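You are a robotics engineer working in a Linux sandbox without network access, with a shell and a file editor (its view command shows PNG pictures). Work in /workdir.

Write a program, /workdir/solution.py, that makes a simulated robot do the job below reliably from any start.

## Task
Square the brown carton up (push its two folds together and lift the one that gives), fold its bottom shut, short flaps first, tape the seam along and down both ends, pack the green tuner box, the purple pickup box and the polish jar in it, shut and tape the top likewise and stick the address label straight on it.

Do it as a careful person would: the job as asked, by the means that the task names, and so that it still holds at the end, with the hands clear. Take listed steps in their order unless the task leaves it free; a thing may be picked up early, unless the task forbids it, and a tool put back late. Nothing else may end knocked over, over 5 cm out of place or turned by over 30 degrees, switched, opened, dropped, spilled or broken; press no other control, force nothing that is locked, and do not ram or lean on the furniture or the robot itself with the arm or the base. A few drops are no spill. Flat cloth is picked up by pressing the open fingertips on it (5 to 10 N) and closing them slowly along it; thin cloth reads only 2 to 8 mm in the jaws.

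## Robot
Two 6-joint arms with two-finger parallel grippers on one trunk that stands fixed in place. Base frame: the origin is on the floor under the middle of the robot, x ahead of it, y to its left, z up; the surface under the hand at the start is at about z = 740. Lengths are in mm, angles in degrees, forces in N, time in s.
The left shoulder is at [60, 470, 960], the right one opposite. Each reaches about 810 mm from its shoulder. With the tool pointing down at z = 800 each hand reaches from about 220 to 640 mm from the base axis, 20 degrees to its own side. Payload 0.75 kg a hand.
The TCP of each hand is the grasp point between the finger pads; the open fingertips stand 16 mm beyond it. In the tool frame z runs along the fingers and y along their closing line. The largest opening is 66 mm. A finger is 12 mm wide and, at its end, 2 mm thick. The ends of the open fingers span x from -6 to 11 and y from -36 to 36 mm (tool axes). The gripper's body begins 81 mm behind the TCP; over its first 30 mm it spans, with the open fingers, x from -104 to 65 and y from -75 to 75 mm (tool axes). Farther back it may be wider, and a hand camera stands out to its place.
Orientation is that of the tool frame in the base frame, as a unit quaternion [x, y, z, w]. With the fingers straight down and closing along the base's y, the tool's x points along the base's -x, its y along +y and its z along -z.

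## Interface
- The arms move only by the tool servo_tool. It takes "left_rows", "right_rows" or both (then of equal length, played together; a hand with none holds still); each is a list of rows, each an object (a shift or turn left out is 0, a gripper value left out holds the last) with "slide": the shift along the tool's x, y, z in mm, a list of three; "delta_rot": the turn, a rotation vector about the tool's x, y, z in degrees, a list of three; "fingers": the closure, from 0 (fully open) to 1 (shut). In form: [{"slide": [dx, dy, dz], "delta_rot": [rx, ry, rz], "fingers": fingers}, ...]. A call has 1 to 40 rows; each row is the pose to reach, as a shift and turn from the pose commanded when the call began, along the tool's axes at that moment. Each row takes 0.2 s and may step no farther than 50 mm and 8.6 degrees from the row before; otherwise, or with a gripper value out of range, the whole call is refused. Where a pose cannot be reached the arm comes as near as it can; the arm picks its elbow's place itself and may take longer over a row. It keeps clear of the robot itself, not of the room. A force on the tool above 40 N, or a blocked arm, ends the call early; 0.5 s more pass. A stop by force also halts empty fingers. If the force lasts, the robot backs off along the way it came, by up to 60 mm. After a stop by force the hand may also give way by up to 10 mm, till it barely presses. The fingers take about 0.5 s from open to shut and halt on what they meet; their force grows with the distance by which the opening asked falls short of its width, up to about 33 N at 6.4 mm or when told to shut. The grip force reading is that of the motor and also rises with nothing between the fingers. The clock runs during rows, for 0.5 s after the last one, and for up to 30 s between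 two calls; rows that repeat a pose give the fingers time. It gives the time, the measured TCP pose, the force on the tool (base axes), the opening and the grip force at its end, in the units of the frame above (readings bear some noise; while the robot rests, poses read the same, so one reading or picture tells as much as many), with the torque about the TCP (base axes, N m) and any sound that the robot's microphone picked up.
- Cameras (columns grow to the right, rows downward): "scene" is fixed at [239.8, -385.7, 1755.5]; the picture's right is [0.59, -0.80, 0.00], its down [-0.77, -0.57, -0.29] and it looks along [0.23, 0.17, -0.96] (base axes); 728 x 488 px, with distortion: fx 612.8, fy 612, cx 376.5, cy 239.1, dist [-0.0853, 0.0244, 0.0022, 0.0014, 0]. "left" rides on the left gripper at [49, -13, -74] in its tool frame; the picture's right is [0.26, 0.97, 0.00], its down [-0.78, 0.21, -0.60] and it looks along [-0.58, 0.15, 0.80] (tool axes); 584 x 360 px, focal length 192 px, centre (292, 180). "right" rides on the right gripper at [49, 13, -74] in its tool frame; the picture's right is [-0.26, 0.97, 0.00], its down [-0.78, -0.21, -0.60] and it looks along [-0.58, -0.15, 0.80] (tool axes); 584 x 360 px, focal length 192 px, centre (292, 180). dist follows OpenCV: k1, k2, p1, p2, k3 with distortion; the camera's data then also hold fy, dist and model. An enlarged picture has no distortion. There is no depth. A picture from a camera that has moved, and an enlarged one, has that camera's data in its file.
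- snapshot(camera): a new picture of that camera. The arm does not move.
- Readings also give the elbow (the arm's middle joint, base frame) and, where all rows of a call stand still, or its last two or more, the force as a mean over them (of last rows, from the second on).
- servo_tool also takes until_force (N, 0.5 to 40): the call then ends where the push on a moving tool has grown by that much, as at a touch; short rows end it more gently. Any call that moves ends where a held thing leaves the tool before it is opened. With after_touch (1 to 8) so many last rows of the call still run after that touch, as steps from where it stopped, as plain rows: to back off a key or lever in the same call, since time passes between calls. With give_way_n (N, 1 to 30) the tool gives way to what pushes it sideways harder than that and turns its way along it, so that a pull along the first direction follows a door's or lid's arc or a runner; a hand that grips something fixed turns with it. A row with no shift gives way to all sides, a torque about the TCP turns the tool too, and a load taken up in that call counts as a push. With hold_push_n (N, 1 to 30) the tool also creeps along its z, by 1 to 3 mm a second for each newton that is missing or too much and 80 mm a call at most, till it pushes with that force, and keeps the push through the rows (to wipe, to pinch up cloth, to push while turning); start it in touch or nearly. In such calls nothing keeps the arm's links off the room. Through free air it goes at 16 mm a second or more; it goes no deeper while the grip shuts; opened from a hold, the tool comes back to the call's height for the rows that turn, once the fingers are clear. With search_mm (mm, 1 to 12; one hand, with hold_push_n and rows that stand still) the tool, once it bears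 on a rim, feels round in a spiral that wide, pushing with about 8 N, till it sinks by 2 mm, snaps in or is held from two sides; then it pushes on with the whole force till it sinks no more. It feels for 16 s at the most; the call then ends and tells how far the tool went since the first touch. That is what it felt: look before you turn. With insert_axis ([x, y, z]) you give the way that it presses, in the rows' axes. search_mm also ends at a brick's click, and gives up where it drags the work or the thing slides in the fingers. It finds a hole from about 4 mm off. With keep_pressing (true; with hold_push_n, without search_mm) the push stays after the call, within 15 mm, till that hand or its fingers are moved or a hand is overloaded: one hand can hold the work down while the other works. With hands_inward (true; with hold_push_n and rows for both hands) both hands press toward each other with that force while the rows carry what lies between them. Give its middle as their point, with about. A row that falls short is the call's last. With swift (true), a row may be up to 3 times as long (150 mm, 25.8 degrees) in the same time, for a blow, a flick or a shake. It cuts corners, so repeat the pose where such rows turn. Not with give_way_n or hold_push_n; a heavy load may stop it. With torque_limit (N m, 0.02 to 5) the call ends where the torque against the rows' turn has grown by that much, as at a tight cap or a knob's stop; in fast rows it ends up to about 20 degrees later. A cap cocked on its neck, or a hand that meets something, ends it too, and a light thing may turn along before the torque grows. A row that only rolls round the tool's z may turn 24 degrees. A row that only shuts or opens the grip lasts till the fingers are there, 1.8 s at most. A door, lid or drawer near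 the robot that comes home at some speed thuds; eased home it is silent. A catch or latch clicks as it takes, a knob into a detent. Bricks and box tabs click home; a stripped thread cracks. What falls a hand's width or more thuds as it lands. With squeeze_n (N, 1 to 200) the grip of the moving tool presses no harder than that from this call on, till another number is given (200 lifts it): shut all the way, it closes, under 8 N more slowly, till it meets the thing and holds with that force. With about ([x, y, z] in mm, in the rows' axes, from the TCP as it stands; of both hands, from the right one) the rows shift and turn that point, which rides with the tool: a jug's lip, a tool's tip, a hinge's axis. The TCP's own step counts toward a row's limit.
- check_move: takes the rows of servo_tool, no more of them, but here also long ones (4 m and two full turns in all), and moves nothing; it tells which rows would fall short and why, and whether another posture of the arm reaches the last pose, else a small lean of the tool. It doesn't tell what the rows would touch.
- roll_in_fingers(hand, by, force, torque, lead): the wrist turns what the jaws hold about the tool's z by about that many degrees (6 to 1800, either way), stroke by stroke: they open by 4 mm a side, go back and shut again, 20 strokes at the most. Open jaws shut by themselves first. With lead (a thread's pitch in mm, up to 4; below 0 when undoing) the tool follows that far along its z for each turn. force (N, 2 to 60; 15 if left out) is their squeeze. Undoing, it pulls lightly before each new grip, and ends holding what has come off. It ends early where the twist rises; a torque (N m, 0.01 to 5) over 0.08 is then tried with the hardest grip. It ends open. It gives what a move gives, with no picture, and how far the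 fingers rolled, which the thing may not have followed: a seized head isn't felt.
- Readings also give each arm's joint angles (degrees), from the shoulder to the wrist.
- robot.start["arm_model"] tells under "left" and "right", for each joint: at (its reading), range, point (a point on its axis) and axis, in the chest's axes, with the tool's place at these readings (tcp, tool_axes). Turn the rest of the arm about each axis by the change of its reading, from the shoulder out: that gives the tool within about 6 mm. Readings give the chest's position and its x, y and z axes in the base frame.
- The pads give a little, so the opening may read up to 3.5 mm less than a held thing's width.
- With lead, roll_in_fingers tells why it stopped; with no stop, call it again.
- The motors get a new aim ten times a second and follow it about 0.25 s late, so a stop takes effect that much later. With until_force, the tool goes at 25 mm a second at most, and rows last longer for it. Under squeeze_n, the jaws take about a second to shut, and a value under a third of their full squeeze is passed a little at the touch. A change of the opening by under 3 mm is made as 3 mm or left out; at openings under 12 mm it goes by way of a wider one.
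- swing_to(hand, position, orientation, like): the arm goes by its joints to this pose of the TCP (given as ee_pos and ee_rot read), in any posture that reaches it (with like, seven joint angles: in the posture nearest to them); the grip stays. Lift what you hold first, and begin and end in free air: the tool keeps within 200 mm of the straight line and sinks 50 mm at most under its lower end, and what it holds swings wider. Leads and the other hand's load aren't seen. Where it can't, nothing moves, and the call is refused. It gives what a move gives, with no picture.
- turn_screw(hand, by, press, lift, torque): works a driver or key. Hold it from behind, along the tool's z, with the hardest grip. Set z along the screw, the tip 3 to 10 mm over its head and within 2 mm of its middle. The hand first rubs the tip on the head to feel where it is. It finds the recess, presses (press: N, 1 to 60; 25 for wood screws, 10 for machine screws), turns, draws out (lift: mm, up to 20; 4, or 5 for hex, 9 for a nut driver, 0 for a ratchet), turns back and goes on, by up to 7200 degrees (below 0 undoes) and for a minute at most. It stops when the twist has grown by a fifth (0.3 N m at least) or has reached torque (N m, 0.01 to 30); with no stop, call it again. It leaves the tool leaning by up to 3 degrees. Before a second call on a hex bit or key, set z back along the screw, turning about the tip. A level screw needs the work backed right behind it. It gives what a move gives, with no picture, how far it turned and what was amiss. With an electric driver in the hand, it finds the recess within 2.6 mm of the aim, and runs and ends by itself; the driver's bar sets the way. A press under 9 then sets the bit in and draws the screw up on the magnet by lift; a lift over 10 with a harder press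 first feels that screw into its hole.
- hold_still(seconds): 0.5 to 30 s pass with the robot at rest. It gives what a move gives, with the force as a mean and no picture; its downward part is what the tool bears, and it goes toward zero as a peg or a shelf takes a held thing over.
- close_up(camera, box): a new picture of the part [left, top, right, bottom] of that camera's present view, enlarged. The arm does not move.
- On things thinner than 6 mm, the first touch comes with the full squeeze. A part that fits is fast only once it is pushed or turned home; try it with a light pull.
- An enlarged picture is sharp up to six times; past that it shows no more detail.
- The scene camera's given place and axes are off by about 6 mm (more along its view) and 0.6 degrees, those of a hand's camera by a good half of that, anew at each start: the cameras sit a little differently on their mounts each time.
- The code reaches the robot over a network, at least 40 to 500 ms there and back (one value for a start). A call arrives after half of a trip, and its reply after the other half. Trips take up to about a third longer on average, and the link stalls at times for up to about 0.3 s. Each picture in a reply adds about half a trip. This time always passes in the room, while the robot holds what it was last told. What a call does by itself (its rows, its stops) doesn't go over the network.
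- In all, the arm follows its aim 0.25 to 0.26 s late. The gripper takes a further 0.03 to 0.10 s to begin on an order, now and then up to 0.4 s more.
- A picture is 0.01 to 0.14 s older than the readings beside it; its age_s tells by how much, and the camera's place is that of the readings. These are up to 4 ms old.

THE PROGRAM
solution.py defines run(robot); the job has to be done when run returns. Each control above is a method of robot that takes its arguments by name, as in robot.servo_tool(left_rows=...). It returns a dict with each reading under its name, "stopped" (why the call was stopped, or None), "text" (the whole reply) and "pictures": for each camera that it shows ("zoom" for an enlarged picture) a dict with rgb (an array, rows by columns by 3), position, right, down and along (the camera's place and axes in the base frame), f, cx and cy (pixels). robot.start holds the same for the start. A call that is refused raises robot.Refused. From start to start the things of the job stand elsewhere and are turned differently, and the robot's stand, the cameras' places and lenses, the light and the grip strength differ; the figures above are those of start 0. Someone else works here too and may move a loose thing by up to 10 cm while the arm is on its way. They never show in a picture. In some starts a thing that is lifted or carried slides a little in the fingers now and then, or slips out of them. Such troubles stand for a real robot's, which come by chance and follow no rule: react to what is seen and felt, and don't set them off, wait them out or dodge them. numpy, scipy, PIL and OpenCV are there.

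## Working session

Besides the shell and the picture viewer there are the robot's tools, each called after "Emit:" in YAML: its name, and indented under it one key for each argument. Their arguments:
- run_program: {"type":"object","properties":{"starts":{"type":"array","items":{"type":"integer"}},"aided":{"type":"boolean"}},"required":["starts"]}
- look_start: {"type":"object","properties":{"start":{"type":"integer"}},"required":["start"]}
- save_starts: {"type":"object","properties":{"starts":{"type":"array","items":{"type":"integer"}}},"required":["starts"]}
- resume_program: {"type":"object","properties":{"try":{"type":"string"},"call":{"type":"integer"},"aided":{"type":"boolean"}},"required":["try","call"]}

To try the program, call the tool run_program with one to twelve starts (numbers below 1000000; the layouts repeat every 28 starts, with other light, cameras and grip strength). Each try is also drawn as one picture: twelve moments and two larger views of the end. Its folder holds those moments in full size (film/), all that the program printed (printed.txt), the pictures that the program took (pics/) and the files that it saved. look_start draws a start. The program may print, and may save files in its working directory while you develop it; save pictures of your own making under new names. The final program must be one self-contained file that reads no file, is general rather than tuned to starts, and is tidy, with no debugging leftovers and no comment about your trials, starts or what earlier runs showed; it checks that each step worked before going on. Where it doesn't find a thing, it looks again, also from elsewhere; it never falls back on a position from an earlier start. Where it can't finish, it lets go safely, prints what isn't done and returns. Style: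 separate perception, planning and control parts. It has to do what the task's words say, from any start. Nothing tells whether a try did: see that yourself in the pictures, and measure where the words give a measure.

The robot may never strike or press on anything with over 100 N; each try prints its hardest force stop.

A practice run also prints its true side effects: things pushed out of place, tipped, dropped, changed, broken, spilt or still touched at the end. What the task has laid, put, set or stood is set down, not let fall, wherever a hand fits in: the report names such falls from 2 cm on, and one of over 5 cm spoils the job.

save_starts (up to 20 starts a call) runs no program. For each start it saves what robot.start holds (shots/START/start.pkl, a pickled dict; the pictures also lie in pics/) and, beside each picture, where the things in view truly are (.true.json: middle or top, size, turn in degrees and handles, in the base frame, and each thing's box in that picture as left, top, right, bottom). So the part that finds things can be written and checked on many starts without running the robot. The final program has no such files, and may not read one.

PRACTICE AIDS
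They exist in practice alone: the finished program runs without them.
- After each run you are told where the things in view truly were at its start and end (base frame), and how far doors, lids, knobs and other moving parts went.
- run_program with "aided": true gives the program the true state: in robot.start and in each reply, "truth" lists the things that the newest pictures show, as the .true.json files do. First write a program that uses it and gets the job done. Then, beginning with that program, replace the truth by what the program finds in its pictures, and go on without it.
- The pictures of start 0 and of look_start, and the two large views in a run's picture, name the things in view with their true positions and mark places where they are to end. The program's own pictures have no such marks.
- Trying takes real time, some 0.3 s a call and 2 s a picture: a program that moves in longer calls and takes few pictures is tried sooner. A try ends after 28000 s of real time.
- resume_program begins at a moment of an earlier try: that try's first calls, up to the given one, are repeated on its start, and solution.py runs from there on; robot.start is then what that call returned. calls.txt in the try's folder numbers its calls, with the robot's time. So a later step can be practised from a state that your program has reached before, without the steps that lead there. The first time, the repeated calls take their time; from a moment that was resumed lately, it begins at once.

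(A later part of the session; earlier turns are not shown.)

```bash
cd /workdir; wc -l dev/*.py; cat dev/job.py
```

```text
   350 dev/base.py
   253 dev/base_old.py
    26 dev/bird.py
    27 dev/camerr.py
   132 dev/dbg.py
    13 dev/dry_more.py
    18 dev/e1.py
     6 dev/e2.py
    11 dev/e3.py
    12 dev/e4.py
    35 dev/e5.py
    18 dev/e6.py
    23 dev/e7.py
    16 dev/e8.py
     6 dev/ed.py
   210 dev/eye.py
   183 dev/find.py
    48 dev/fitcam.py
    27 dev/fitcam2.py
    32 dev/fitj.py
    30 dev/fitj2.py
    85 dev/geo.py
    20 dev/gun0.py
    23 dev/gungeo.py
   698 dev/job.py
    16 dev/lay.py
    19 dev/mont.py
    12 dev/mv.py
   544 dev/plan.py
    10 dev/plat.py
   185 dev/shape.py
   104 dev/sq.py
    49 dev/t1.py
    30 dev/t2.py
    26 dev/t3.py
    13 dev/t4.py
    21 dev/t5.py
    20 dev/t6.py
    13 dev/t7.py
    22 dev/t8.py
    39 dev/t9.py
    13 dev/viewcal.py
     8 dev/x.py
     7 dev/x2.py
  3453 total
OVERVIEWS = {'left': [((440, 150), -30, 65, 480), ((430, -230), -75, 48, 600), ((430, -230), -50, 45, 520, -50),
                      ((430, -230), -100, 42, 570, 40), ((430, -230), -75, 45, 520, 150), ((430, -120), -50, 65, 480, -110)],
             'right': [((430, -230), 20, 60, 520), ((430, -230), 75, 45, 520), ((430, -230), -15, 48, 480, -20),
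                       ((430, -230), 40, 75, 470, -60), ((430, -230), 50, 52, 470, 140), ((440, -560), -10, 65, 480)]}
REGIONS = {'flat carton': ((430, -140), (200, 220)), 'tape gun': ((480, -570), (220, 260)), 'label feeder': ((570, 110), (220, 230)),
           'leaflet': ((690, -170), (150, 220))}
TRIES = 5
SQUEEZE = 13.0
STORE = ((10, -82), (10, 0), (10, 82))


class Job:
    """The steps of the job, and what is known between them."""

    def __init__(self, robot):
        self.rig = Rig(robot)
        self.sight = Sight(self.rig)
        self.things = dict(things_of_the_job(), carton=Carton())
        self.fixed = [Block(pose((600, 0, 780)), (900, 2400, 100)), Block(pose((760, -150, 880)), (400, 700, 280))]
        self.held = dict.fromkeys(HANDS)
        self.busy, self.on_gun = [], GUN_GRASP

    @property
    def carton(self):
        return self.things['carton']

    def blocks(self, *without):
        return self.fixed + [b for name, t in self.things.items() if t.values is not None and name not in without for b in t.blocks]

    def travel(self, hand, T, fingers=None, then=(), without=()):
        """Takes a hand round the obstacles to a pose from which it can go on through the poses in then."""
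        rig, other = self.rig, HANDS[hand == 'left']
        path = [T] + route(T, then, 60, 15)
        flip = int(min(ease(hand, path, 1), 12) > min(ease(hand, path, 0), 12) + 2)
        qs = postures(hand, T)
        if not qs or margin(qs[flip]) < 0:
            raise Trouble('the %s hand cannot reach' % hand)
        blocks = self.blocks(*without) + arm_blocks(other, rig.arm[other].q)
        rig.drive({hand: way_round(hand, rig.arm[hand].want, qs[flip], blocks, held=self.held[hand])},
                  None if fingers is None else {hand: fingers}, push={hand: np.zeros(3)})
        if not rig.reply['stopped'] and not (rig.arm[hand].in_step and np.linalg.norm(rig.arm[hand].lag) < 14):
            rig.swing(hand, qs[flip])

    def holds(self, hand, width):
        return max(width - 6, 0.8) < self.rig.arm[hand].width < width + 4

    def rest(self, hand):
        self.travel(hand, pose((290, 430 * SIDE[hand], 1010), level(0, 90)))

    def look_at(self, hand, point, distance=330.0, turn=0.0):
        """A picture of a point, from as steeply above as the arm can."""
        blocks = self.blocks()
        options = [(looking(hand, point, bearing(hand, point) + turn + t, down, d), abs(down - 62) / 60 + abs(t) / 90 + (d - distance) / 400)
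                   for t in (0, -20, 20) for down in (75, 62, 50, 40) for d in distance + vec(0, 70, 150, 250)]
        T, _ = best(options, lambda o: o[1] + strain(hand, o[:1]) + shortfall(clearance(o[:1], blocks), 40, 30), 'look')
        self.travel(hand, T)
        return self.sight.view(hand)

    def look_for(self, hand, thing, middle, reach):
        """Looks for a thing from several sides."""
        views = []
        for turn, distance in ((0, 380), (35, 420), (-35, 420), (0, 520)):
            views += [self.look_at(hand, (*middle, thing.z), distance, turn)]
            if locate(views[-1:], thing, middle, reach) or locate(views + [self.sight.view('scene')], thing, middle, reach):
                return
        raise Trouble('the %s is not to be seen' % thing.name)

    def survey(self):
        """Finds the things, and with them how far the arms' readings are off."""
        views, carton = [], self.things['flat carton']
        for i in range(len(OVERVIEWS['left'])):
            for hand in HANDS:
                point, *way = OVERVIEWS[hand][i]
                self.travel(hand, looking(hand, (*point, TABLE), *way), fingers=float(i not in (0, 5)))
            views += [self.sight.view(camera) for camera in HANDS + ('scene',) * (i in (0, 5))]
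        open_views = views[:2] + views[-3:-1]
        carton.values, _ = search(views, carton, *REGIONS[carton.name])
        if self.sight.calibrate([carton], views, open_views, (40, 30, 24, 16, 10, 6, 4)) < 0.6:
            raise Trouble('the flat carton is not to be seen')
        regions = {name: REGIONS.get(name, ((410, 130), (220, 260))) for name in ('tape gun', 'label feeder', *ITEMS)}
        found = [self.things[name] for name, region in regions.items() if locate(views, self.things[name], *region)]
        self.sight.calibrate([carton] + found, views, open_views, (6, 4, 3, 3))
        for name, region in regions.items():
            if self.things[name].values is None:
                self.look_for('right' if name == 'tape gun' else 'left', self.things[name], *region)
        locate_leaflet(views, self.things['leaflet'], *REGIONS['leaflet'])
        print('leaflet',self.things['leaflet'].values)
        self.fixed = []
        self.things['carton'], carton.values = lying(carton.frame, 2.0), None

    def pick(self, hand, thing, options):
        """Takes up a thing that is to be packed, by one of the options, which begin with a grasp and its cost; gives that option."""
        rig = self.rig
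        for _ in range(6):
            blocks = self.blocks(thing.name)
            before = thing.frame
            option = best(options, lambda g: pick_cost(hand, before @ g[0], blocks) + g[1], 'reach the ' + thing.name, 8)
            grasp = option[0]
            self.travel(hand, above(before @ grasp), 0, [before @ grasp])
            if not locate([self.sight.view(hand)], thing, thing.values[:2], 25):
                self.look_for(hand, thing, thing.values[:2], 150)
                continue
            if len(thing.turns) > 1:
                thing.values[2] = heading(before[:, 0]) + wrapped(thing.values[2] - heading(before[:, 0]), 180)
            if gap(before, thing.frame)[0] > 20 or gap(before, thing.frame)[1] > 15:
                continue
            T = thing.frame @ grasp
            rig.move(hand, above(T, 45), mm=20)
            rig.move(hand, T, mm=12)
            if not rig.reply['stopped'] and rig.arm[hand].lag[2] > -8:
                rig.grip(hand, 1)
                self.held[hand] = apply(inv(grasp), item_points(thing.name))
                rig.move(hand, *way_up(hand, T, self.held[hand], blocks), mm=15)
                if self.holds(hand, ITEMS[thing.name][1]):
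                    return option
                rig.move(hand, T, mm=15)
                rig.grip(hand, 0)
                self.held[hand] = None
            rig.move(hand, above(T))
        raise Trouble('the %s could not be taken up' % thing.name)

    def put(self, hand, T, closure=0.0):
        """Sets the held thing down from above and lets go."""
        rig, arm = self.rig, self.rig.arm[hand]
        rig.trim(hand)
        rig.move(hand, shifted(T, 12 * Z), mm=20)
        rig.move(hand, shifted(T, -2 * Z), mm=5)
        arm.load, arm.point, self.held[hand] = [], vec(0, 0, 16), None
        rig.grip(hand, closure)
        arm.bias[:] = 0

    def clear_table(self):
        """Sets the things that are to be packed on the robot's platform, where both hands reach them."""
        rig, waiting = self.rig, list(ITEMS)
        for spot in STORE:
            room = {name: min(pick_cost('left', self.things[name].frame @ g, self.blocks(name)) + cost for g, cost in grasps_of(name))
                    for name in waiting}
            thing = self.things[min(room, key=room.get)]
            grasp, _ = self.pick('left', thing, grasps_of(thing.name))
            upright = pose(grasp[:3, 3], jaws_level(grasp[:3, :3]))
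            turns = [t - heading(grasp[:3, 1]) for t in (90, 270)]
            turn = best(turns, lambda t: pick_cost('left', place(*spot, t, SHELF) @ upright, [POST]), 'reach the platform')
            T = place(*spot, turn, SHELF) @ upright
            self.travel('left', shifted(T, 60 * Z), then=[T], without=[thing.name])
            self.put('left', T)
            rig.move('left', shifted(T, 60 * Z))
            thing.values, thing.z = vec(*spot, turn), SHELF
            waiting.remove(thing.name)

    def watch(self, *hands):
        """Takes hands out of the way, to where they see the carton from their own side."""
        middle, blocks = self.carton.frame[:3, 3], self.blocks()
        for hand in hands:
            options = [(looking(hand, middle, -SIDE[hand] * azimuth, down, distance), abs(azimuth - 80) / 50 + abs(down - 42) / 30 + abs(distance - 500) / 200)
                       for azimuth in (65, 80, 95) for down in (32, 42, 52) for distance in (440, 500, 560)]
            T, _ = best(options, lambda o: o[1] + strain(hand, o[:1]) + shortfall(clearance(o[:1], blocks), 60, 30), 'watch the carton')
            self.travel(hand, T)

    def see_carton(self, flaps=3.0, others=()):
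        """Finds the carton anew, and tells whether it is where it was thought to be; others are what else it may be like."""
        before, free = self.carton, [h for h in HANDS if h not in self.busy]
        for attempt in range(3):
            if attempt == 1:
                self.watch(*free)
            views = [self.look_at(h, before.frame[:3, 3], 450) if attempt == 2 and h in free else self.sight.view(h) for h in HANDS]
            views += [self.sight.view('scene')]
            carton, agreement = fit_carton(views, before, flaps)
            if agreement < 0.7:
                guess = max((search_carton(views, c, 144, 35) for c in (before, *others)), key=lambda c: brown_area(views, c))
                carton, agreement = max([(carton, agreement), fit_carton(views, guess, flaps)], key=lambda pair: pair[1])
            if agreement > 0.55:
                self.things['carton'] = carton
                shift, turn = gap(carton.frame, before.frame)
                return attempt == 0 and shift < 20 and turn < 10
        raise Trouble('the carton is not to be seen')

    def slide_flat(self):
        """Presses on the flat carton and slides it to where there is room; tells whether it was there already."""
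        rig, here = self.rig, self.carton.base
        F = plan_flat(here, self.blocks('carton'))
        print('plan flat',F[:2,3],'%.0f'%heading(F[:,0]))
        if F is here:
            return True
        grasps = [pose((0, -85, 26), level(a, 90)) for a in range(0, 360, 30)]
        grasp = best(grasps, lambda g: strain('right', [above(here @ g), here @ g, F @ g]), 'slide the carton')
        self.watch('left')
        self.travel('right', above(here @ grasp), 0, [here @ grasp])
        if self.see_carton():
            rig.move('right', shifted(here @ grasp, 10 * Z), mm=20)
            rig.touch('right', -Z, 24, 3)
            height = rig.goal('right')[2, 3] - (here @ grasp)[2, 3]
            rig.move('right', shifted(here @ grasp, height * Z), push=-3 * Z)
            rig.move('right', shifted(F @ grasp, height * Z), mm=8, deg=2)
            rig.move('right', shifted(F @ grasp, height * Z), push=-3 * Z + 2.5 * unit((F - here)[:3, 3] + 1e-6))
            rig.move('right', shifted(F @ grasp, 20 * Z), above(F @ grasp), push=0 * Z)
            self.carton.values[:3] = lying(F, 0).values[:3]
            self.watch('right')
            return self.see_carton()
        return False

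    def lift_fold(self, force):
        """Pushes the lying carton's folds together, lifts the right one, and bends the corners past square so that they stay."""
        rig, corner = self.rig, self.carton.values[3]
        corner = corner if corner > 7 else 2.0
        ways = squarings(self.carton.base, self.blocks('carton'))
        way, slide = best(ways, ways.get, 'square the carton', 12)
        print('plan',way,slide,'%.1f'%ways[way,slide])
        stop = stop_pose(self.carton.base, *way)
        self.travel('left', shifted(stop, 60 * Z), 1, [stop])
        self.travel('right', notch_pose(self.carton.base, corner, -24, 70), 0)
        if not self.see_carton():
            return
        F, rise = self.carton.base, 0.0
        rig.both(shifted(stop_pose(F, *way), 12 * Z), notch_pose(F, corner, -24, 6), mm=15)
        if not rig.touch('left', -Z, 30, 6):
            raise Trouble('the left hand does not find the table')
        if corner < 7:
            rig.touch('right', -Z, 30, 2.5, 2)
            rise = np.clip(rig.at('right')[2, 3] - notch_pose(F, corner)[2, 3] + 8, -6, 6)
        rig.move('right', notch_pose(F, corner, -24, rise))
        rig.move('right', notch_pose(F, corner, -8, rise), mm=6)
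        if rig.touch('right', F[:3, 1], 56, 4):
            F = F @ pose((0, (rig.at('right') - notch_pose(F, corner))[:3, 3] @ F[:3, 1], 0))
            print('   rise %.1f shift %.1f'%(rise,(F-self.carton.base)[:3,3]@F[:3,1]))

            def lift(*angles):
                return [notch_pose(F, a, np.interp(a, (4, 8, 11, 20, 90), (8, 17, 17, 8, 4)), rise + np.interp(a, (60, 90), (0, -3)))
                        for a in np.arange(*angles)]

            squeeze = np.outer(np.interp(np.arange(30), (0, 5, 12, 29), (0, force, force, 0)), F[:3, 1])
            rig.play({'right': lift(corner + 1, corner + 30.5, 1.0), 'left': [rig.goal('left')]}, push={'right': squeeze, 'left': -squeeze}); show('lifted'); truth()
            if rig.arm['right'].lag @ F[:3, 1] > 13.5 and corner < 7:
                rig.play({'right': lift(corner + 30, corner, -2.0)})
            elif not rig.play({'right': lift(min(corner + 32, 90), 91, 2.0)})['stopped']:
                show('90','right'); truth()
                self.bend_corners(F, slide, rise - 3)
        rig.move('right', shifted(rig.goal('right'), 70 * Z - 20 * F[:3, 1]), mm=15)
        rig.move('left', shifted(rig.goal('left'), 30 * Z + 10 * F[:3, 1]))

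    def bend_corners(self, F, slide, rise):
        """Goes on from the lifted fold, past square and back."""
        rig = self.rig
        rig.move('left', shifted(rig.at('left'), 3 * Z))
        if slide:
            rig.both(*(shifted(rig.goal(h), -slide * F[:3, 1]) for h in HANDS), mm=8)
            F = F @ pose((0, -slide, 0))
< truncated lines 293-487 >
...       self.flatten('left', self.carton.hinge('front'), grasp, [(a, a, CARD) for a in range(0, 56, 6)] + FLATTENING + STRADDLING, 19)

    def close_flaps(self):
        """Folds the short flaps and then the long ones; the left hand stays on the seam."""
        rig, blocks = self.rig, self.blocks('carton')
        if self.carton.z == Carton.TOP_UP:
            self.watch('left')
            self.spread('right', 'front', self.take_front())
            self.leave_flap('right')
        spot = plan_work(self.carton.z, blocks, self.carton.values[:2])
        there = standing(spot, self.carton.z)
        back, pin = best(BACK_GRASPS, lambda g: back_flap_cost(there, g, blocks), 'fold the back flap', 12), plan_pin(there, blocks)
        hold, way = best(FRONT_GRASPS, lambda g: front_flap_cost(there, g, blocks), 'fold the front flap', 12), plan_high_pinch(there, pin, blocks)
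        pinning = pin_path(there, pin)
        print('plan',back,pin,way,hold)
        grasp = self.take_right(spot, arm_blocks('left', posture('left', back_flap_path(there, back)[0]))[2:]); truth('slid')
        self.pull_square(there, back, grasp)
        self.spread('left', 'back', back)
        self.fold_right(grasp)
        self.take_flap('right', 'back', lambda: (best(BACK_HOLDS, lambda g: holding_cost(self.carton, g, blocks), 'hold the carton', 12), ()), FROM_NEAR)
        self.fold_left(back)
        self.leave_flap('right', FROM_NEAR)
        self.pin_right(pinning)
        self.fold_back(back, pinning, way)
        self.carton.values[[4, 6, 7]] = 90
        self.fold_front(hold)
        self.carton.values[4:] = 90
        rig.move('right', shifted(rig.goal('right'), 70 * Z), push=0 * Z, mm=20); show('hold','left')
        self.busy.remove('right')

    def take_gun(self):
        rig, gun = self.rig, self.things['tape gun']
        for _ in range(TRIES):
            before = gun.frame
            T = plan_gun(before, GUN_GRASP)
            self.travel('right', shifted(T, 110 * Z), 0.2, [T])
            if not locate([self.sight.view('right')], gun, gun.values[:2], 30):
                self.look_for('right', gun, gun.values[:2], 160)
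            if gap(before, gun.frame)[0] > 20 or gap(before, gun.frame)[1] > 10:
                continue
            T = gun.frame @ inv(before) @ T
            rig.move('right', shifted(T, 50 * Z), mm=15)
            rig.move('right', T, mm=10)
            rig.grip('right', 1)
            arm, self.on_gun = rig.arm['right'], GUN_GRASP
            arm.load, arm.point = [(3, apply(inv(GUN_GRASP), (-15, -8, 0)), 3 * Z)], apply(inv(GUN_GRASP), ROLLER)
            self.held['right'] = apply(inv(GUN_GRASP), GUN)
            rig.move('right', shifted(T, 110 * Z), mm=10); show('gun','right'); print('   gun err',err(gun)); truth(); print('   ',TRUTH.get('red tape gun'))
            if self.holds('right', 22):
                return
            self.put('right', T)
        raise Trouble('the tape gun could not be taken up')

    def return_gun(self):
        T = plan_gun(self.things['tape gun'].frame, self.on_gun)
        self.travel('right', shifted(T, 90 * Z), then=[T], without=['tape gun'])
        self.put('right', T, 0.2)
        self.rig.move('right', shifted(T, 100 * Z), mm=12)

    def see_gun(self, U):
        """Shows the gun to the scene camera beside the carton's right end, to learn how it lies in the fingers."""
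        rig = self.rig
        for row in GUN_SHOWN:
            rig.move('right', gun_pose(U, *row, self.on_gun), mm=15)
            view = self.sight.view('scene'); keep('gun',[view,self.sight.view('left')],rig.at('right'),self.on_gun,self.carton.values,self.carton.z,TRUTH.get('red tape gun'))
            view.hide(self.carton.solids, 3)
            grasp, agreement = fit_gun([view], rig.at('right'), self.on_gun)
            if agreement > 0.45:
                self.on_gun = grasp
                return
        raise Trouble('the tape gun is not to be seen in the hand')

    def heard(self, sound):
        return bool(re.search(r'heard:.*\b' + sound, self.rig.reply['text']))

    def roll(self, U, rows, step=6.0):
        """Takes the roller from the first of some rows through the others."""
        rows = np.array(rows, float)
        counts = np.ceil(np.max(np.abs(np.diff(rows, axis=0)) / (step, step, 4, 3, 3), axis=1)).astype(int).clip(1)
        rows = np.vstack([np.linspace(a, b, n + 1)[1:] for a, b, n in zip(rows, rows[1:], counts)])
        self.rig.play({'right': gun_path(U, rows, self.on_gun)}, push={'right': [U[:3, :3] @ vec(r[3], 0, r[4]) for r in rows]}, loose=True)
        show_gun(U)

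    def roller(self, U):
        return apply(inv(U) @ self.rig.at('right') @ inv(self.on_gun), ROLLER)

    def feel_wall(self, U, row):
        """Presses the roller on an end wall; gives the seam's frame, set right by where that wall is met."""
        for _ in range(TRIES):
            off = self.roller(U)[0] - row[0]
            if abs(off) < 3:
                break
            U = shifted(U, off * U[:3, 0])
            self.roll(U, [row, row])
        return U

    def start_tape(self, U):
        """Presses the tape's end on the right end wall and rolls up that wall; gives the seam's frame as it was felt."""
        rig = self.rig
        for _ in range(TRIES):
            rig.move('right', *gun_path(U, TAPE_START, self.on_gun), mm=15, push=0 * Z)
            rig.trim('right')
            self.roll(U, TAPE_START[-1:] + [(*TAPE_UP[0][:3], 0, 0), TAPE_UP[0]], 4)
            U = self.feel_wall(U, TAPE_UP[0])
            self.roll(U, TAPE_UP, 4)
            if self.heard('rip'):
                return U
            rig.move('right', shifted(rig.goal('right'), -25 * U[:3, 0]), mm=10, push=0 * Z)
        raise Trouble('the tape would not catch')

    def end_tape(self, U):
        """Rolls on till the roller sinks over the left end's edge, goes down that wall and cuts the tape."""
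        x, *rest = TAPE_ALONG[-1]
        top = self.roller(U)[2]
        while self.roller(U)[2] > top - 5:
            top, x = max(top, self.roller(U)[2]), x + 5
            if x > 185:
                raise Trouble('the roller does not find the end of the carton')
            self.roll(U, [(x, *rest)] * 2)
        U = shifted(U, (self.roller(U)[0] - TAPE_DOWN[0][0]) * U[:3, 0]); print('   edge',I((U-self.carton.seam)[:3,3]@U[:3,:3]))
        self.roll(U, [(TAPE_DOWN[0][0], *rest)] + TAPE_DOWN[:3], 4)
        U = self.feel_wall(U, TAPE_DOWN[2]); print('   wall',I((U-self.carton.seam)[:3,3]@U[:3,:3]))
        self.roll(U, TAPE_DOWN[2:], 4); zoom(apply(U,(130,0,0)),130)
        for rows in zip(TAPE_DOWN[-1:] + TAPE_CUT, TAPE_CUT):
            self.roll(U, rows)
            if self.heard('snap'):
                break

    def tape(self):
        """Tapes the seam, which the left hand holds shut, from the right end wall to the left one."""
        rig = self.rig
        self.watch('right')
        self.see_carton()
        U = self.carton.seam
        point, way = plan_steadying(self.carton, self.blocks('carton'))
        print('plan',point,way)
        self.take_gun()
        path = gun_path(U, TAPE_START + TAPE_OVER + TAPE_ALONG)
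        self.travel('right', gun_pose(U, *GUN_SHOWN[0]), then=path, without=['tape gun'])
        self.see_gun(U)
        U = self.start_tape(U); print('   felt',I((U-self.carton.seam)[:3,3]@U[:3,:3]))
        self.roll(U, TAPE_UP[-1:] + TAPE_OVER); truth()
        rig.move('left', shifted(rig.goal('left'), 20 * Z + 25 * U[:3, 0]), push=0 * Z, mm=15)
        rig.move('left', reaching(U, np.add(point, (20, -10, 25)), way), reaching(U, np.add(point, (0, 0, 6)), way), fingers=1)
        rig.move('left', reaching(U, np.add(point, (0, 0, -2)), way), mm=2, push=-16 * Z); show('steady','left')
        self.roll(U, TAPE_OVER[-1:] + TAPE_ALONG, 7); truth()
        self.end_tape(U)
        truth()
        rig.move('right', shifted(rig.goal('right'), 25 * U[:3, 0] + 10 * Z), push=0 * Z, mm=8)
        rig.move('right', shifted(rig.goal('right'), 130 * Z + 30 * U[:3, 1]), mm=20)
        rig.arm['right'].bias[:] = 0
        self.busy.remove('left')
        rig.move('left', shifted(rig.goal('left'), 50 * Z), push=0 * Z)
        self.return_gun()
        self.watch(*HANDS); zoom(apply(U,(125,0,-20)),90,'left'); zoom(apply(U,(-125,0,-20)),90,'right'); zoom(U[:3,3],130); keep('tape',[self.sight.view(c) for c in HANDS+('scene',)],self.carton.values,self.carton.z)

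    def turn_over(self):
        """Takes the carton between both hands, rolls it over and sets it down on its bottom."""
        rig = self.rig
        for _ in range(TRIES):
            spot, rows, grasps = plan_turning(self.carton, self.blocks('carton'))
            print('plan',spot,grasps)
            for hand in HANDS:
                path = carrying_path(rows, hand, *grasps[hand])
                self.travel(hand, path[0], 0, path[1:])
            if self.see_carton(1.0):
                break
        start = self.carton.frame @ pose(R=rot(X, 180)) @ BALANCE
        rows = [(blend(start, rows[0][0], min(1, i / 20)) @ inv(rows[0][0]) @ M, a, b) for i, (M, a, b) in enumerate(rows)]
        paths = {h: carrying_path(rows, h, *grasps[h])[1:-1] for h in HANDS}
        inward = {h: np.array([-SIDE[h] * M[:3, 0] for M, _, _ in rows]) for h in HANDS}
        rig.both(*(shifted(paths[h][0], -16 * inward[h][0]) for h in HANDS), mm=15)
        rig.both(*(paths[h][0] for h in HANDS), mm=4)
        rig.play({h: paths[h][:1] * 4 for h in HANDS}, push={h: SQUEEZE * inward[h][0] for h in HANDS}); show('held'); truth()
        for a, b in ((1, 21), (21, 29), (29, 61), (61, 73)):
            rig.play({h: paths[h][a:b] for h in HANDS}, push={h: SQUEEZE * inward[h][a:b] for h in HANDS}, loose=True); held_at(b)
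        for height in (22, 14, 7, 1, -4):
            rig.both(*(shifted(paths[h][-1], height * Z) for h in HANDS), mm=4, loose=True); held_at(height)
            if sum(rig.arm[h].lag[2] for h in HANDS) < -12:
                break
        ends = {h: shifted(rig.goal(h), -rig.arm[h].lag[2] * Z) for h in HANDS}
        rig.both(*(shifted(ends[h], -12 * inward[h][-1]) for h in HANDS), mm=3, push=dict.fromkeys(HANDS, 0 * Z), loose=True)
        rig.both(*(shifted(ends[h], -20 * inward[h][-1] + 45 * Z) for h in HANDS), mm=15)
        self.things['carton'] = standing(spot, Carton.TOP_UP)
        self.watch(*HANDS)
        self.see_carton()

    def pack(self):
        """Takes the things from the platform and sets them in the carton."""
        rig, inside = self.rig, []
        for name in PACKING:
            thing = self.things[name]
            self.watch('left')
            grasp, cost, turn = self.pick('right', thing, packings('right', self.carton, name, wall_blocks(self.carton) + inside))
            print('plan pack',name[:5],I(grasp[:3,3]),I(100*grasp[:3,2]),'%.1f'%cost)
            thing.values = None
            for _ in range(TRIES):
                path = packing_path(packed_frame(self.carton, name, turn) @ grasp)
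                self.travel('right', path[0], then=path)
                if self.see_carton():
                    break
            F = packed_frame(self.carton, name, turn)
            path = packing_path(F @ grasp)
            rig.trim('right')
            rig.move('right', *path[:-1], mm=15)
            self.put('right', path[-1]); show('put','right')
            rig.move('right', path[0], mm=20)
            inside.append(standing_block(F, ITEMS[name])); rig.robot.snapshot(camera='right'); print('   in', I(F[:3,3]), TRUTH.get(name,{}).get('centre'))

    def take_label(self):
        """Pinches the label where it stands out from the feeder and peels it off; gives the pinch and how to lay the label."""
        rig, feeder = self.rig, self.things['label feeder']
        for _ in range(TRIES):
            middle = apply(feeder.frame, ON_FEEDER[:3, 3])
            if not locate([self.look_at('left', middle, 240)], feeder, feeder.values[:2], 30):
                self.look_for('left', feeder, feeder.values[:2], 160)
            pinch, slope, *laying = plan_label(feeder, self.carton, self.blocks('label feeder', 'carton'))
            print('plan label',pinch,slope,laying,err(feeder))
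            path = peeling_path(feeder.frame @ ON_FEEDER, pinch, slope)
            self.travel('left', path[0], 0.55, path)
            rig.move('left', path[1], mm=15)
            rig.trim('left')
            rig.move('left', path[2], mm=6); zoom(middle,70); zoom(middle,70,'right')
            rig.grip('left', 1); show('pinched','left')
            rig.move('left', *path[3:5], mm=3, loose=True); show('peeled','left'); zoom(middle,70); zoom(middle,70,'right')
            rig.move('left', path[5], mm=10, loose=True); show('up','left'); print('   ',TRUTH.get('address label'))
            self.held['left'] = lattice((-55, 65), (0,), (16, 75))
            return pinch, *laying

    def dab(self, F, way, points):
        """The right hand's fingertips press on a label at points that are each given by x and the jaws' opening."""
        steps = [(x, opening, z, force) for x, opening in points for z, force in ((9, 0), (9, 0), (4, 0), (0, 3), (-1, 8), (-1, 8), (-1, 8), (9, 0))]
        self.rig.play({'right': [reaching(F, (x, 0, z), way) for x, _, z, _ in steps]}, {'right': [1 - s[1] / 66 for s in steps]},
                      push={'right': [-s[3] * Z for s in steps]}, loose=True)

    def label(self):
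        """Lays the label on the carton's top, across the seam's direction, and presses it on."""
        rig = self.rig
        self.watch('right')
        pinch, slope, shift = self.take_label()
        F = label_place(self.carton, shift)
        path = laying_path(F, pinch, slope)
        way = plan_dabbing(F, path[4])
        self.travel('left', path[0], then=path)
        self.travel('right', reaching(F, (50, 0, 110), way), 0)
        rig.move('left', path[1], mm=12)
        rig.trim('left'); rig.move('left', path[1]); zoom(F[:3,3],70); zoom(F[:3,3],70,'right'); print('   ',TRUTH.get('address label'))
        rig.move('left', *path[2:5], mm=2.5, loose=True); show('laid','left'); zoom(F[:3,3],70,'right')
        rig.move('right', reaching(F, (14, 0, 20), way), mm=15)
        self.dab(F, way, [(14, 58), (14, 30), (14, 0)])
        rig.move('right', reaching(F, (8, 0, 4), way), reaching(F, (8, 0, -1), way), mm=3, push=-8 * Z)
        rig.move('left', shifted(path[4], 5 * Z), fingers=0.82, loose=True)
        rig.move('left', path[5], mm=3, loose=True); show('left off'); zoom(F[:3,3],70)
        rig.move('left', path[6], mm=15, loose=True)
        self.held['left'], rig.arm['left'].bias[:] = None, 0
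        rig.move('right', reaching(F, (8, 0, 9), way), push=0 * Z)
        self.dab(F, way, [(0, 0), (0, 30), (0, 58), (-14, 58), (-14, 30), (-14, 0)])
        rig.move('right', reaching(F, (12, 0, 90), way), fingers=0, loose=True); zoom(F[:3,3],70); zoom(F[:3,3],70,'right'); print('   ',I(F[:3,3]),'%.0f'%heading(F[:,0]),TRUTH.get('address label'))
```

```bash
cd /workdir; sed -n 250,470p dev/job.py
```

```text
        rig.play({'right': [notch_pose(F, a, 4, rise) for a in np.linspace(90, OVERBENT, 16)]}); show('over','right'); truth()
        rig.play({'right': [notch_pose(F, a, 4, rise + 5) for a in np.linspace(OVERBENT, 84, 14)]})

    def square_up(self):
        for attempt in range(TRIES + 2):
            if self.carton.values[3] < 12 and not self.slide_flat():
                continue
            self.lift_fold(min(3 + 3 * attempt, 12))
            self.watch('right', 'left')
            self.see_carton(others=[lying(self.carton.base, a) for a in (2, 25, 50, 70, 90)])
            if self.carton.values[3] > 70:
                return
        raise Trouble('the carton would not open')

    def stand_up(self):
        """Takes the squared carton by a short flap and stands it up, its bottom on top."""
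        rig = self.rig
        for _ in range(TRIES):
            hand, (spot, grasp) = 'right', plan_tipping(self.carton.base, self.blocks('carton'))
            W = place(*spot)
            print('plan',spot,grasp)
            path = tipping_path(self.carton.base, W, grasp)
            self.travel(hand, shifted(path[0], 90 * Z), 0.3, path)
            if not self.see_carton():
                continue
            F, corner = self.carton.base, self.carton.values[3]
            lean = -(grasp[1] + 88.5) / np.tan(np.radians(corner)) * F[:3, 1]
            rig.move(hand, *(shifted(tipping_pose(F, W, 0, grasp, back), lean) for back in (42, 0)), mm=12)
            rig.grip(hand, 1)
            if self.holds(hand, CARD):
                rig.move(hand, tipping_pose(F, W, 0, grasp), mm=6)
                rig.play({hand: [tipping_pose(F, W, a, grasp) for a in np.arange(2.5, 91, 2.5)]}); show('up',hand)
                self.things['carton'] = Carton((*spot[:2], spot[2] + 6, 82, 0, 0, 0, 0), Carton.BOTTOM_UP)
            rig.grip(hand, 0.3)
            rig.move(hand, *(path[:1] if self.carton.z == Carton.LYING else path[-2:]), mm=12)
            self.watch(hand)
            self.see_carton(others=[lying(blend(F, W, k), 80) for k in (0, 1)])
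            if self.carton.z == Carton.BOTTOM_UP:
                return
        raise Trouble('the carton could not be stood up')

    def take_flap(self, hand, side, plan, start=FROM_ABOVE):
        """A hand comes from start and pinches an upright flap; plan gives the grasp and poses that are to follow. Gives the grasp."""
        rig = self.rig

        def on_it(away):
            H, angle = self.carton.hinge(side), self.carton.values[4 + SIDES.index(side)]
            return shifted(flap_pose(H, grasp, angle, angle), H[:3, :3] @ rot(X, -angle) @ (away * start))

        for _ in range(TRIES):
            grasp, then = plan()
            self.travel(hand, on_it(1), 0.3, then)
            if not self.see_carton():
                continue
            rig.move(hand, on_it(0.7), on_it(0), mm=12)
            rig.grip(hand, 1)
            if self.holds(hand, CARD):
                self.busy.append(hand)
                return grasp
            rig.grip(hand, 0.3)
            rig.move(hand, on_it(1))
        raise Trouble('the %s flap could not be taken' % side)

    def leave_flap(self, hand, way=FROM_ABOVE):
        self.rig.grip(hand, 0.3, push={hand: 0 * Z})
        self.rig.move(hand, shifted(self.rig.goal(hand), way))
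        self.busy.remove(hand)

    def take_right(self, spot, blocks=()):
        """The right hand takes the right flap and slides the carton by it to a spot, where it can fold it; gives the grasp."""
        def moved():
            return Carton((*spot, *self.carton.values[3:]), self.carton.z)

        def plan():
            there = standing(spot, self.carton.z)
            grasp = best(SHORT_GRASPS, lambda g: short_fold_cost(there, g, self.blocks('carton') + list(blocks))
                         + strain('right', [flap_pose(c.hinge('right'), g, 0, 0, height=z) for c, z in ((self.carton, 135), (moved(), 62))]),
                         'fold the right flap', 8)
            return grasp, [flap_pose(c.hinge('right'), grasp, a, a) for c, a in ((moved(), 0), (there, 48))]

        self.watch('left')
        grasp = self.take_flap('right', 'right', plan)
        self.rig.move('right', *(flap_pose(c.hinge('right'), grasp, 0, 0) for c in (self.carton, moved())), mm=6, deg=2)
        self.things['carton'] = moved()
        return grasp

    def spread(self, hand, side, grasp):
        """Bends a pinched long flap outward."""
        self.turn_flap(hand, self.carton.hinge(side), grasp, SPREADING)
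        self.carton.values[4 + SIDES.index(side)] = 0; truth('spread')

    def take_front(self):
        def plan():
            grasp = plan_front_pinch(self.carton, self.blocks('carton'))
            return grasp, [flap_pose(self.carton.hinge('front'), grasp, *row) for row in SPREADING[::2]]

        return self.take_flap('right', 'front', plan)

    def pull_square(self, there, grasp, right):
        """The left hand takes the back flap and, against the right one, pulls the corners square."""
        path = back_flap_path(there, grasp)
        self.take_flap('left', 'back', lambda: (grasp, path))
        pull = 3 * there.frame[:3, 0] * (there.z == Carton.BOTTOM_UP)
        self.rig.both(path[0], flap_pose(there.hinge('right'), right, 0, 0), mm=5, deg=2, push={'left': pull, 'right': -pull}, loose=True)
        self.carton.values[:4] = there.values[:4]; show('square'); truth()

    def move_to_work(self):
        for _ in range(TRIES):
            spot = plan_work(self.carton.z, self.blocks('carton'), self.carton.values[:2])
            shift, turn = gap(self.carton.base, place(*spot))
            if shift < 10 and turn < 4:
                return
            self.take_right(spot)
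            self.leave_flap('right')
            if self.see_carton():
                return

    def turn_flap(self, hand, H, grasp, rows, **options):
        """Takes a hand on a flap through rows of flap angle, hand's turn, opening and height; with no opening it pinches."""
        return self.rig.play({hand: [flap_pose(H, grasp, *row) for row in rows]},
                             {hand: [1.0 if row[2] <= CARD else 1 - row[2] / 66 for row in rows]}, loose=True, **options)

    def fold_right(self, grasp):
        """Bends the pinched right flap in, and pushes it on so far that it stays bent."""
        H = self.carton.hinge('right')
        self.turn_flap('right', H, grasp, [(a, a, CARD, 62) for a in np.linspace(0, 48, 9)] + fold_stages(48, SHORT_FOLD), push={'right': 0 * Z})
        show('short','right'); truth()
        self.rig.move('right', *(shifted(flap_pose(H, grasp, 90, 0, 56, 58), z * Z) for z in (0, 115)), mm=20)
        self.busy.remove('right')
        self.carton.values[6] = 50

    def press_down(self, hand, T, force, most):
        """Takes a hand down to a pose against the flaps' spring, pushing as hard as it takes."""
        rig, arm = self.rig, self.rig.arm[hand]
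        rig.move(hand, T, mm=7, push=-force * Z, loose=True)
        while arm.lag[2] < -3.5 and force < most:
            force = min(force + 1 - arm.lag[2] / 5, most)
            rig.move(hand, T, push=-force * Z, loose=True)
        show('press %.0f'%force,hand)

    def pin_right(self, path):
        """The right hand holds the right flap down, which also keeps the corners square."""
        self.travel('right', shifted(path[0], 25 * Z), 1, path)
        self.busy.append('right')
        self.rig.move('right', *path[:2], mm=15, push=0 * Z)
        self.press_down('right', path[2], 7, 20); truth()
        self.carton.values[6] = 100

    def fold_left(self, grasp):
        """The left hand's inner finger bends the left flap in by its top, then pushes it down near its hinge."""
        rig = self.rig
        self.leave_flap('left')
        self.busy.append('left')
        self.travel('left', shifted(left_push(self.carton.hinge('back'), grasp, -20, 62, 66), 50 * Z), 0, back_flap_path(self.carton, grasp)[1:])
        self.see_carton()
        H, self.carton.values[4] = self.carton.hinge('back'), 100
        for radius, opening, angles in ((62, 66, np.arange(-20, 66, 5.0)), (39, 40, np.arange(15, 101, 5.0))):
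            rig.move('left', left_push(H, grasp, angles[0], 62, 66), mm=15, push=0 * Z)
            rig.move('left', left_push(H, grasp, angles[0], radius, opening), mm=10, fingers=1 - opening / 66)
            forces = [H[:3, :3] @ ry(-a) @ X * -0.7 * crease_torque(a, WIDTH) / radius for a in angles]
            rig.play({'left': [left_push(H, grasp, a, radius, opening) for a in angles]}, push={'left': forces}); show('pushed','left'); truth()
        self.press_down('left', left_push(H, grasp, 100), 7.5, 19); truth('low')

    def fold_back(self, low, pin, high):
        """The left hand bends the back flap over the short ones; the right one takes it over from there and presses it flat."""
        rig, H = self.rig, self.carton.hinge('back')
        rig.play({'left': [lever_pose(H, low, turn) for turn in (0, 0, *np.linspace(0, LEVERED, 5))]}, {'left': 1 - 22 / 66}, loose=True); show('24','left'); truth()
        rig.play({'left': [low_pinch(H, low, a) for a in (LEVERED, LEVERED, *np.linspace(LEVERED, PINCH_FOLD, 7))]}, {'left': 1},
                 push={'left': -4 * Z}, loose=True); show('56','left'); truth()
        T = high_pinch(H, high, 50, 50)
        rig.move('right', pin[1], shifted(pin[1], 30 * Z - 45 * H[:3, 0]), mm=20, push=0 * Z); truth('unpinned')
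        rig.move('right', T @ pose((0, 0, -55)), fingers=0.35)
        rig.move('right', T, mm=12)
        rig.grip('right', 1); show('taken'); truth()
        rows = [(10, 0), (18, 0), (26, 0)] + [(26, back) for back in (5, 10, 17, 25, 35, 47, 60)]
        rig.play({'left': [low_pinch(H, low, PINCH_FOLD - 3, *row) for row in rows], 'right': [high_pinch(H, high, 54, 54)]},
                 {'left': [1 - row[0] / 66 for row in rows]}, push={'left': np.zeros((len(rows), 3)), 'right': -3 * Z}, loose=True); show('handed'); truth()
        for rows in (FLATTENING + TILTING, SHUTTING):
            self.flatten('right', H, high, rows, 13)
        rig.move('left', shifted(rig.goal('left'), 20 * H[:3, 0] + 60 * Z))
        self.busy.remove('left')

    def flatten(self, hand, H, grasp, rows, force):
        """Takes a hand on a long flap through rows of the flap's angle, the hand's turn and the opening, and presses."""
        self.rig.play({hand: [high_pinch(H, grasp, *row) for row in rows]}, {hand: [1 - row[2] / 66 * (row[2] > CARD) for row in rows]},
                      push={hand: [np.interp(row[0], (0, 56, 66, 91), (0, 3, 9, 13)) * -Z for row in rows]}, loose=True); show('flat',hand); truth()
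        self.press_down(hand, self.rig.goal(hand), force, force + 3)

    def fold_front(self, grasp):
        """The left hand folds the front flap, and ends with a fingertip on either long flap."""
        self.take_flap('left', 'front', lambda: (grasp[:3], front_flap_path(self.carton, grasp)), FROM_THE_END)
        self.flatten('left', self.carton.hinge('front'), grasp, [(a, a, CARD) for a in range(0, 56, 6)] + FLATTENING + STRADDLING, 19)

    def close_flaps(self):
        """Folds the short flaps and then the long ones; the left hand stays on the seam."""
        rig, blocks = self.rig, self.blocks('carton')
        if self.carton.z == Carton.TOP_UP:
            self.watch('left')
            self.spread('right', 'front', self.take_front())
            self.leave_flap('right')
        spot = plan_work(self.carton.z, blocks, self.carton.values[:2])
        there = standing(spot, self.carton.z)
        back, pin = best(BACK_GRASPS, lambda g: back_flap_cost(there, g, blocks), 'fold the back flap', 12), plan_pin(there, blocks)
        hold, way = best(FRONT_GRASPS, lambda g: front_flap_cost(there, g, blocks), 'fold the front flap', 12), plan_high_pinch(there, pin, blocks)
        pinning = pin_path(there, pin)
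        print('plan',back,pin,way,hold)
        grasp = self.take_right(spot, arm_blocks('left', posture('left', back_flap_path(there, back)[0]))[2:]); truth('slid')
        self.pull_square(there, back, grasp)
        self.spread('left', 'back', back)
        self.fold_right(grasp)
        self.take_flap('right', 'back', lambda: (best(BACK_HOLDS, lambda g: holding_cost(self.carton, g, blocks), 'hold the carton', 12), ()), FROM_NEAR)
        self.fold_left(back)
        self.leave_flap('right', FROM_NEAR)
        self.pin_right(pinning)
        self.fold_back(back, pinning, way)
        self.carton.values[[4, 6, 7]] = 90
        self.fold_front(hold)
        self.carton.values[4:] = 90
        rig.move('right', shifted(rig.goal('right'), 70 * Z), push=0 * Z, mm=20); show('hold','left')
        self.busy.remove('right')
```

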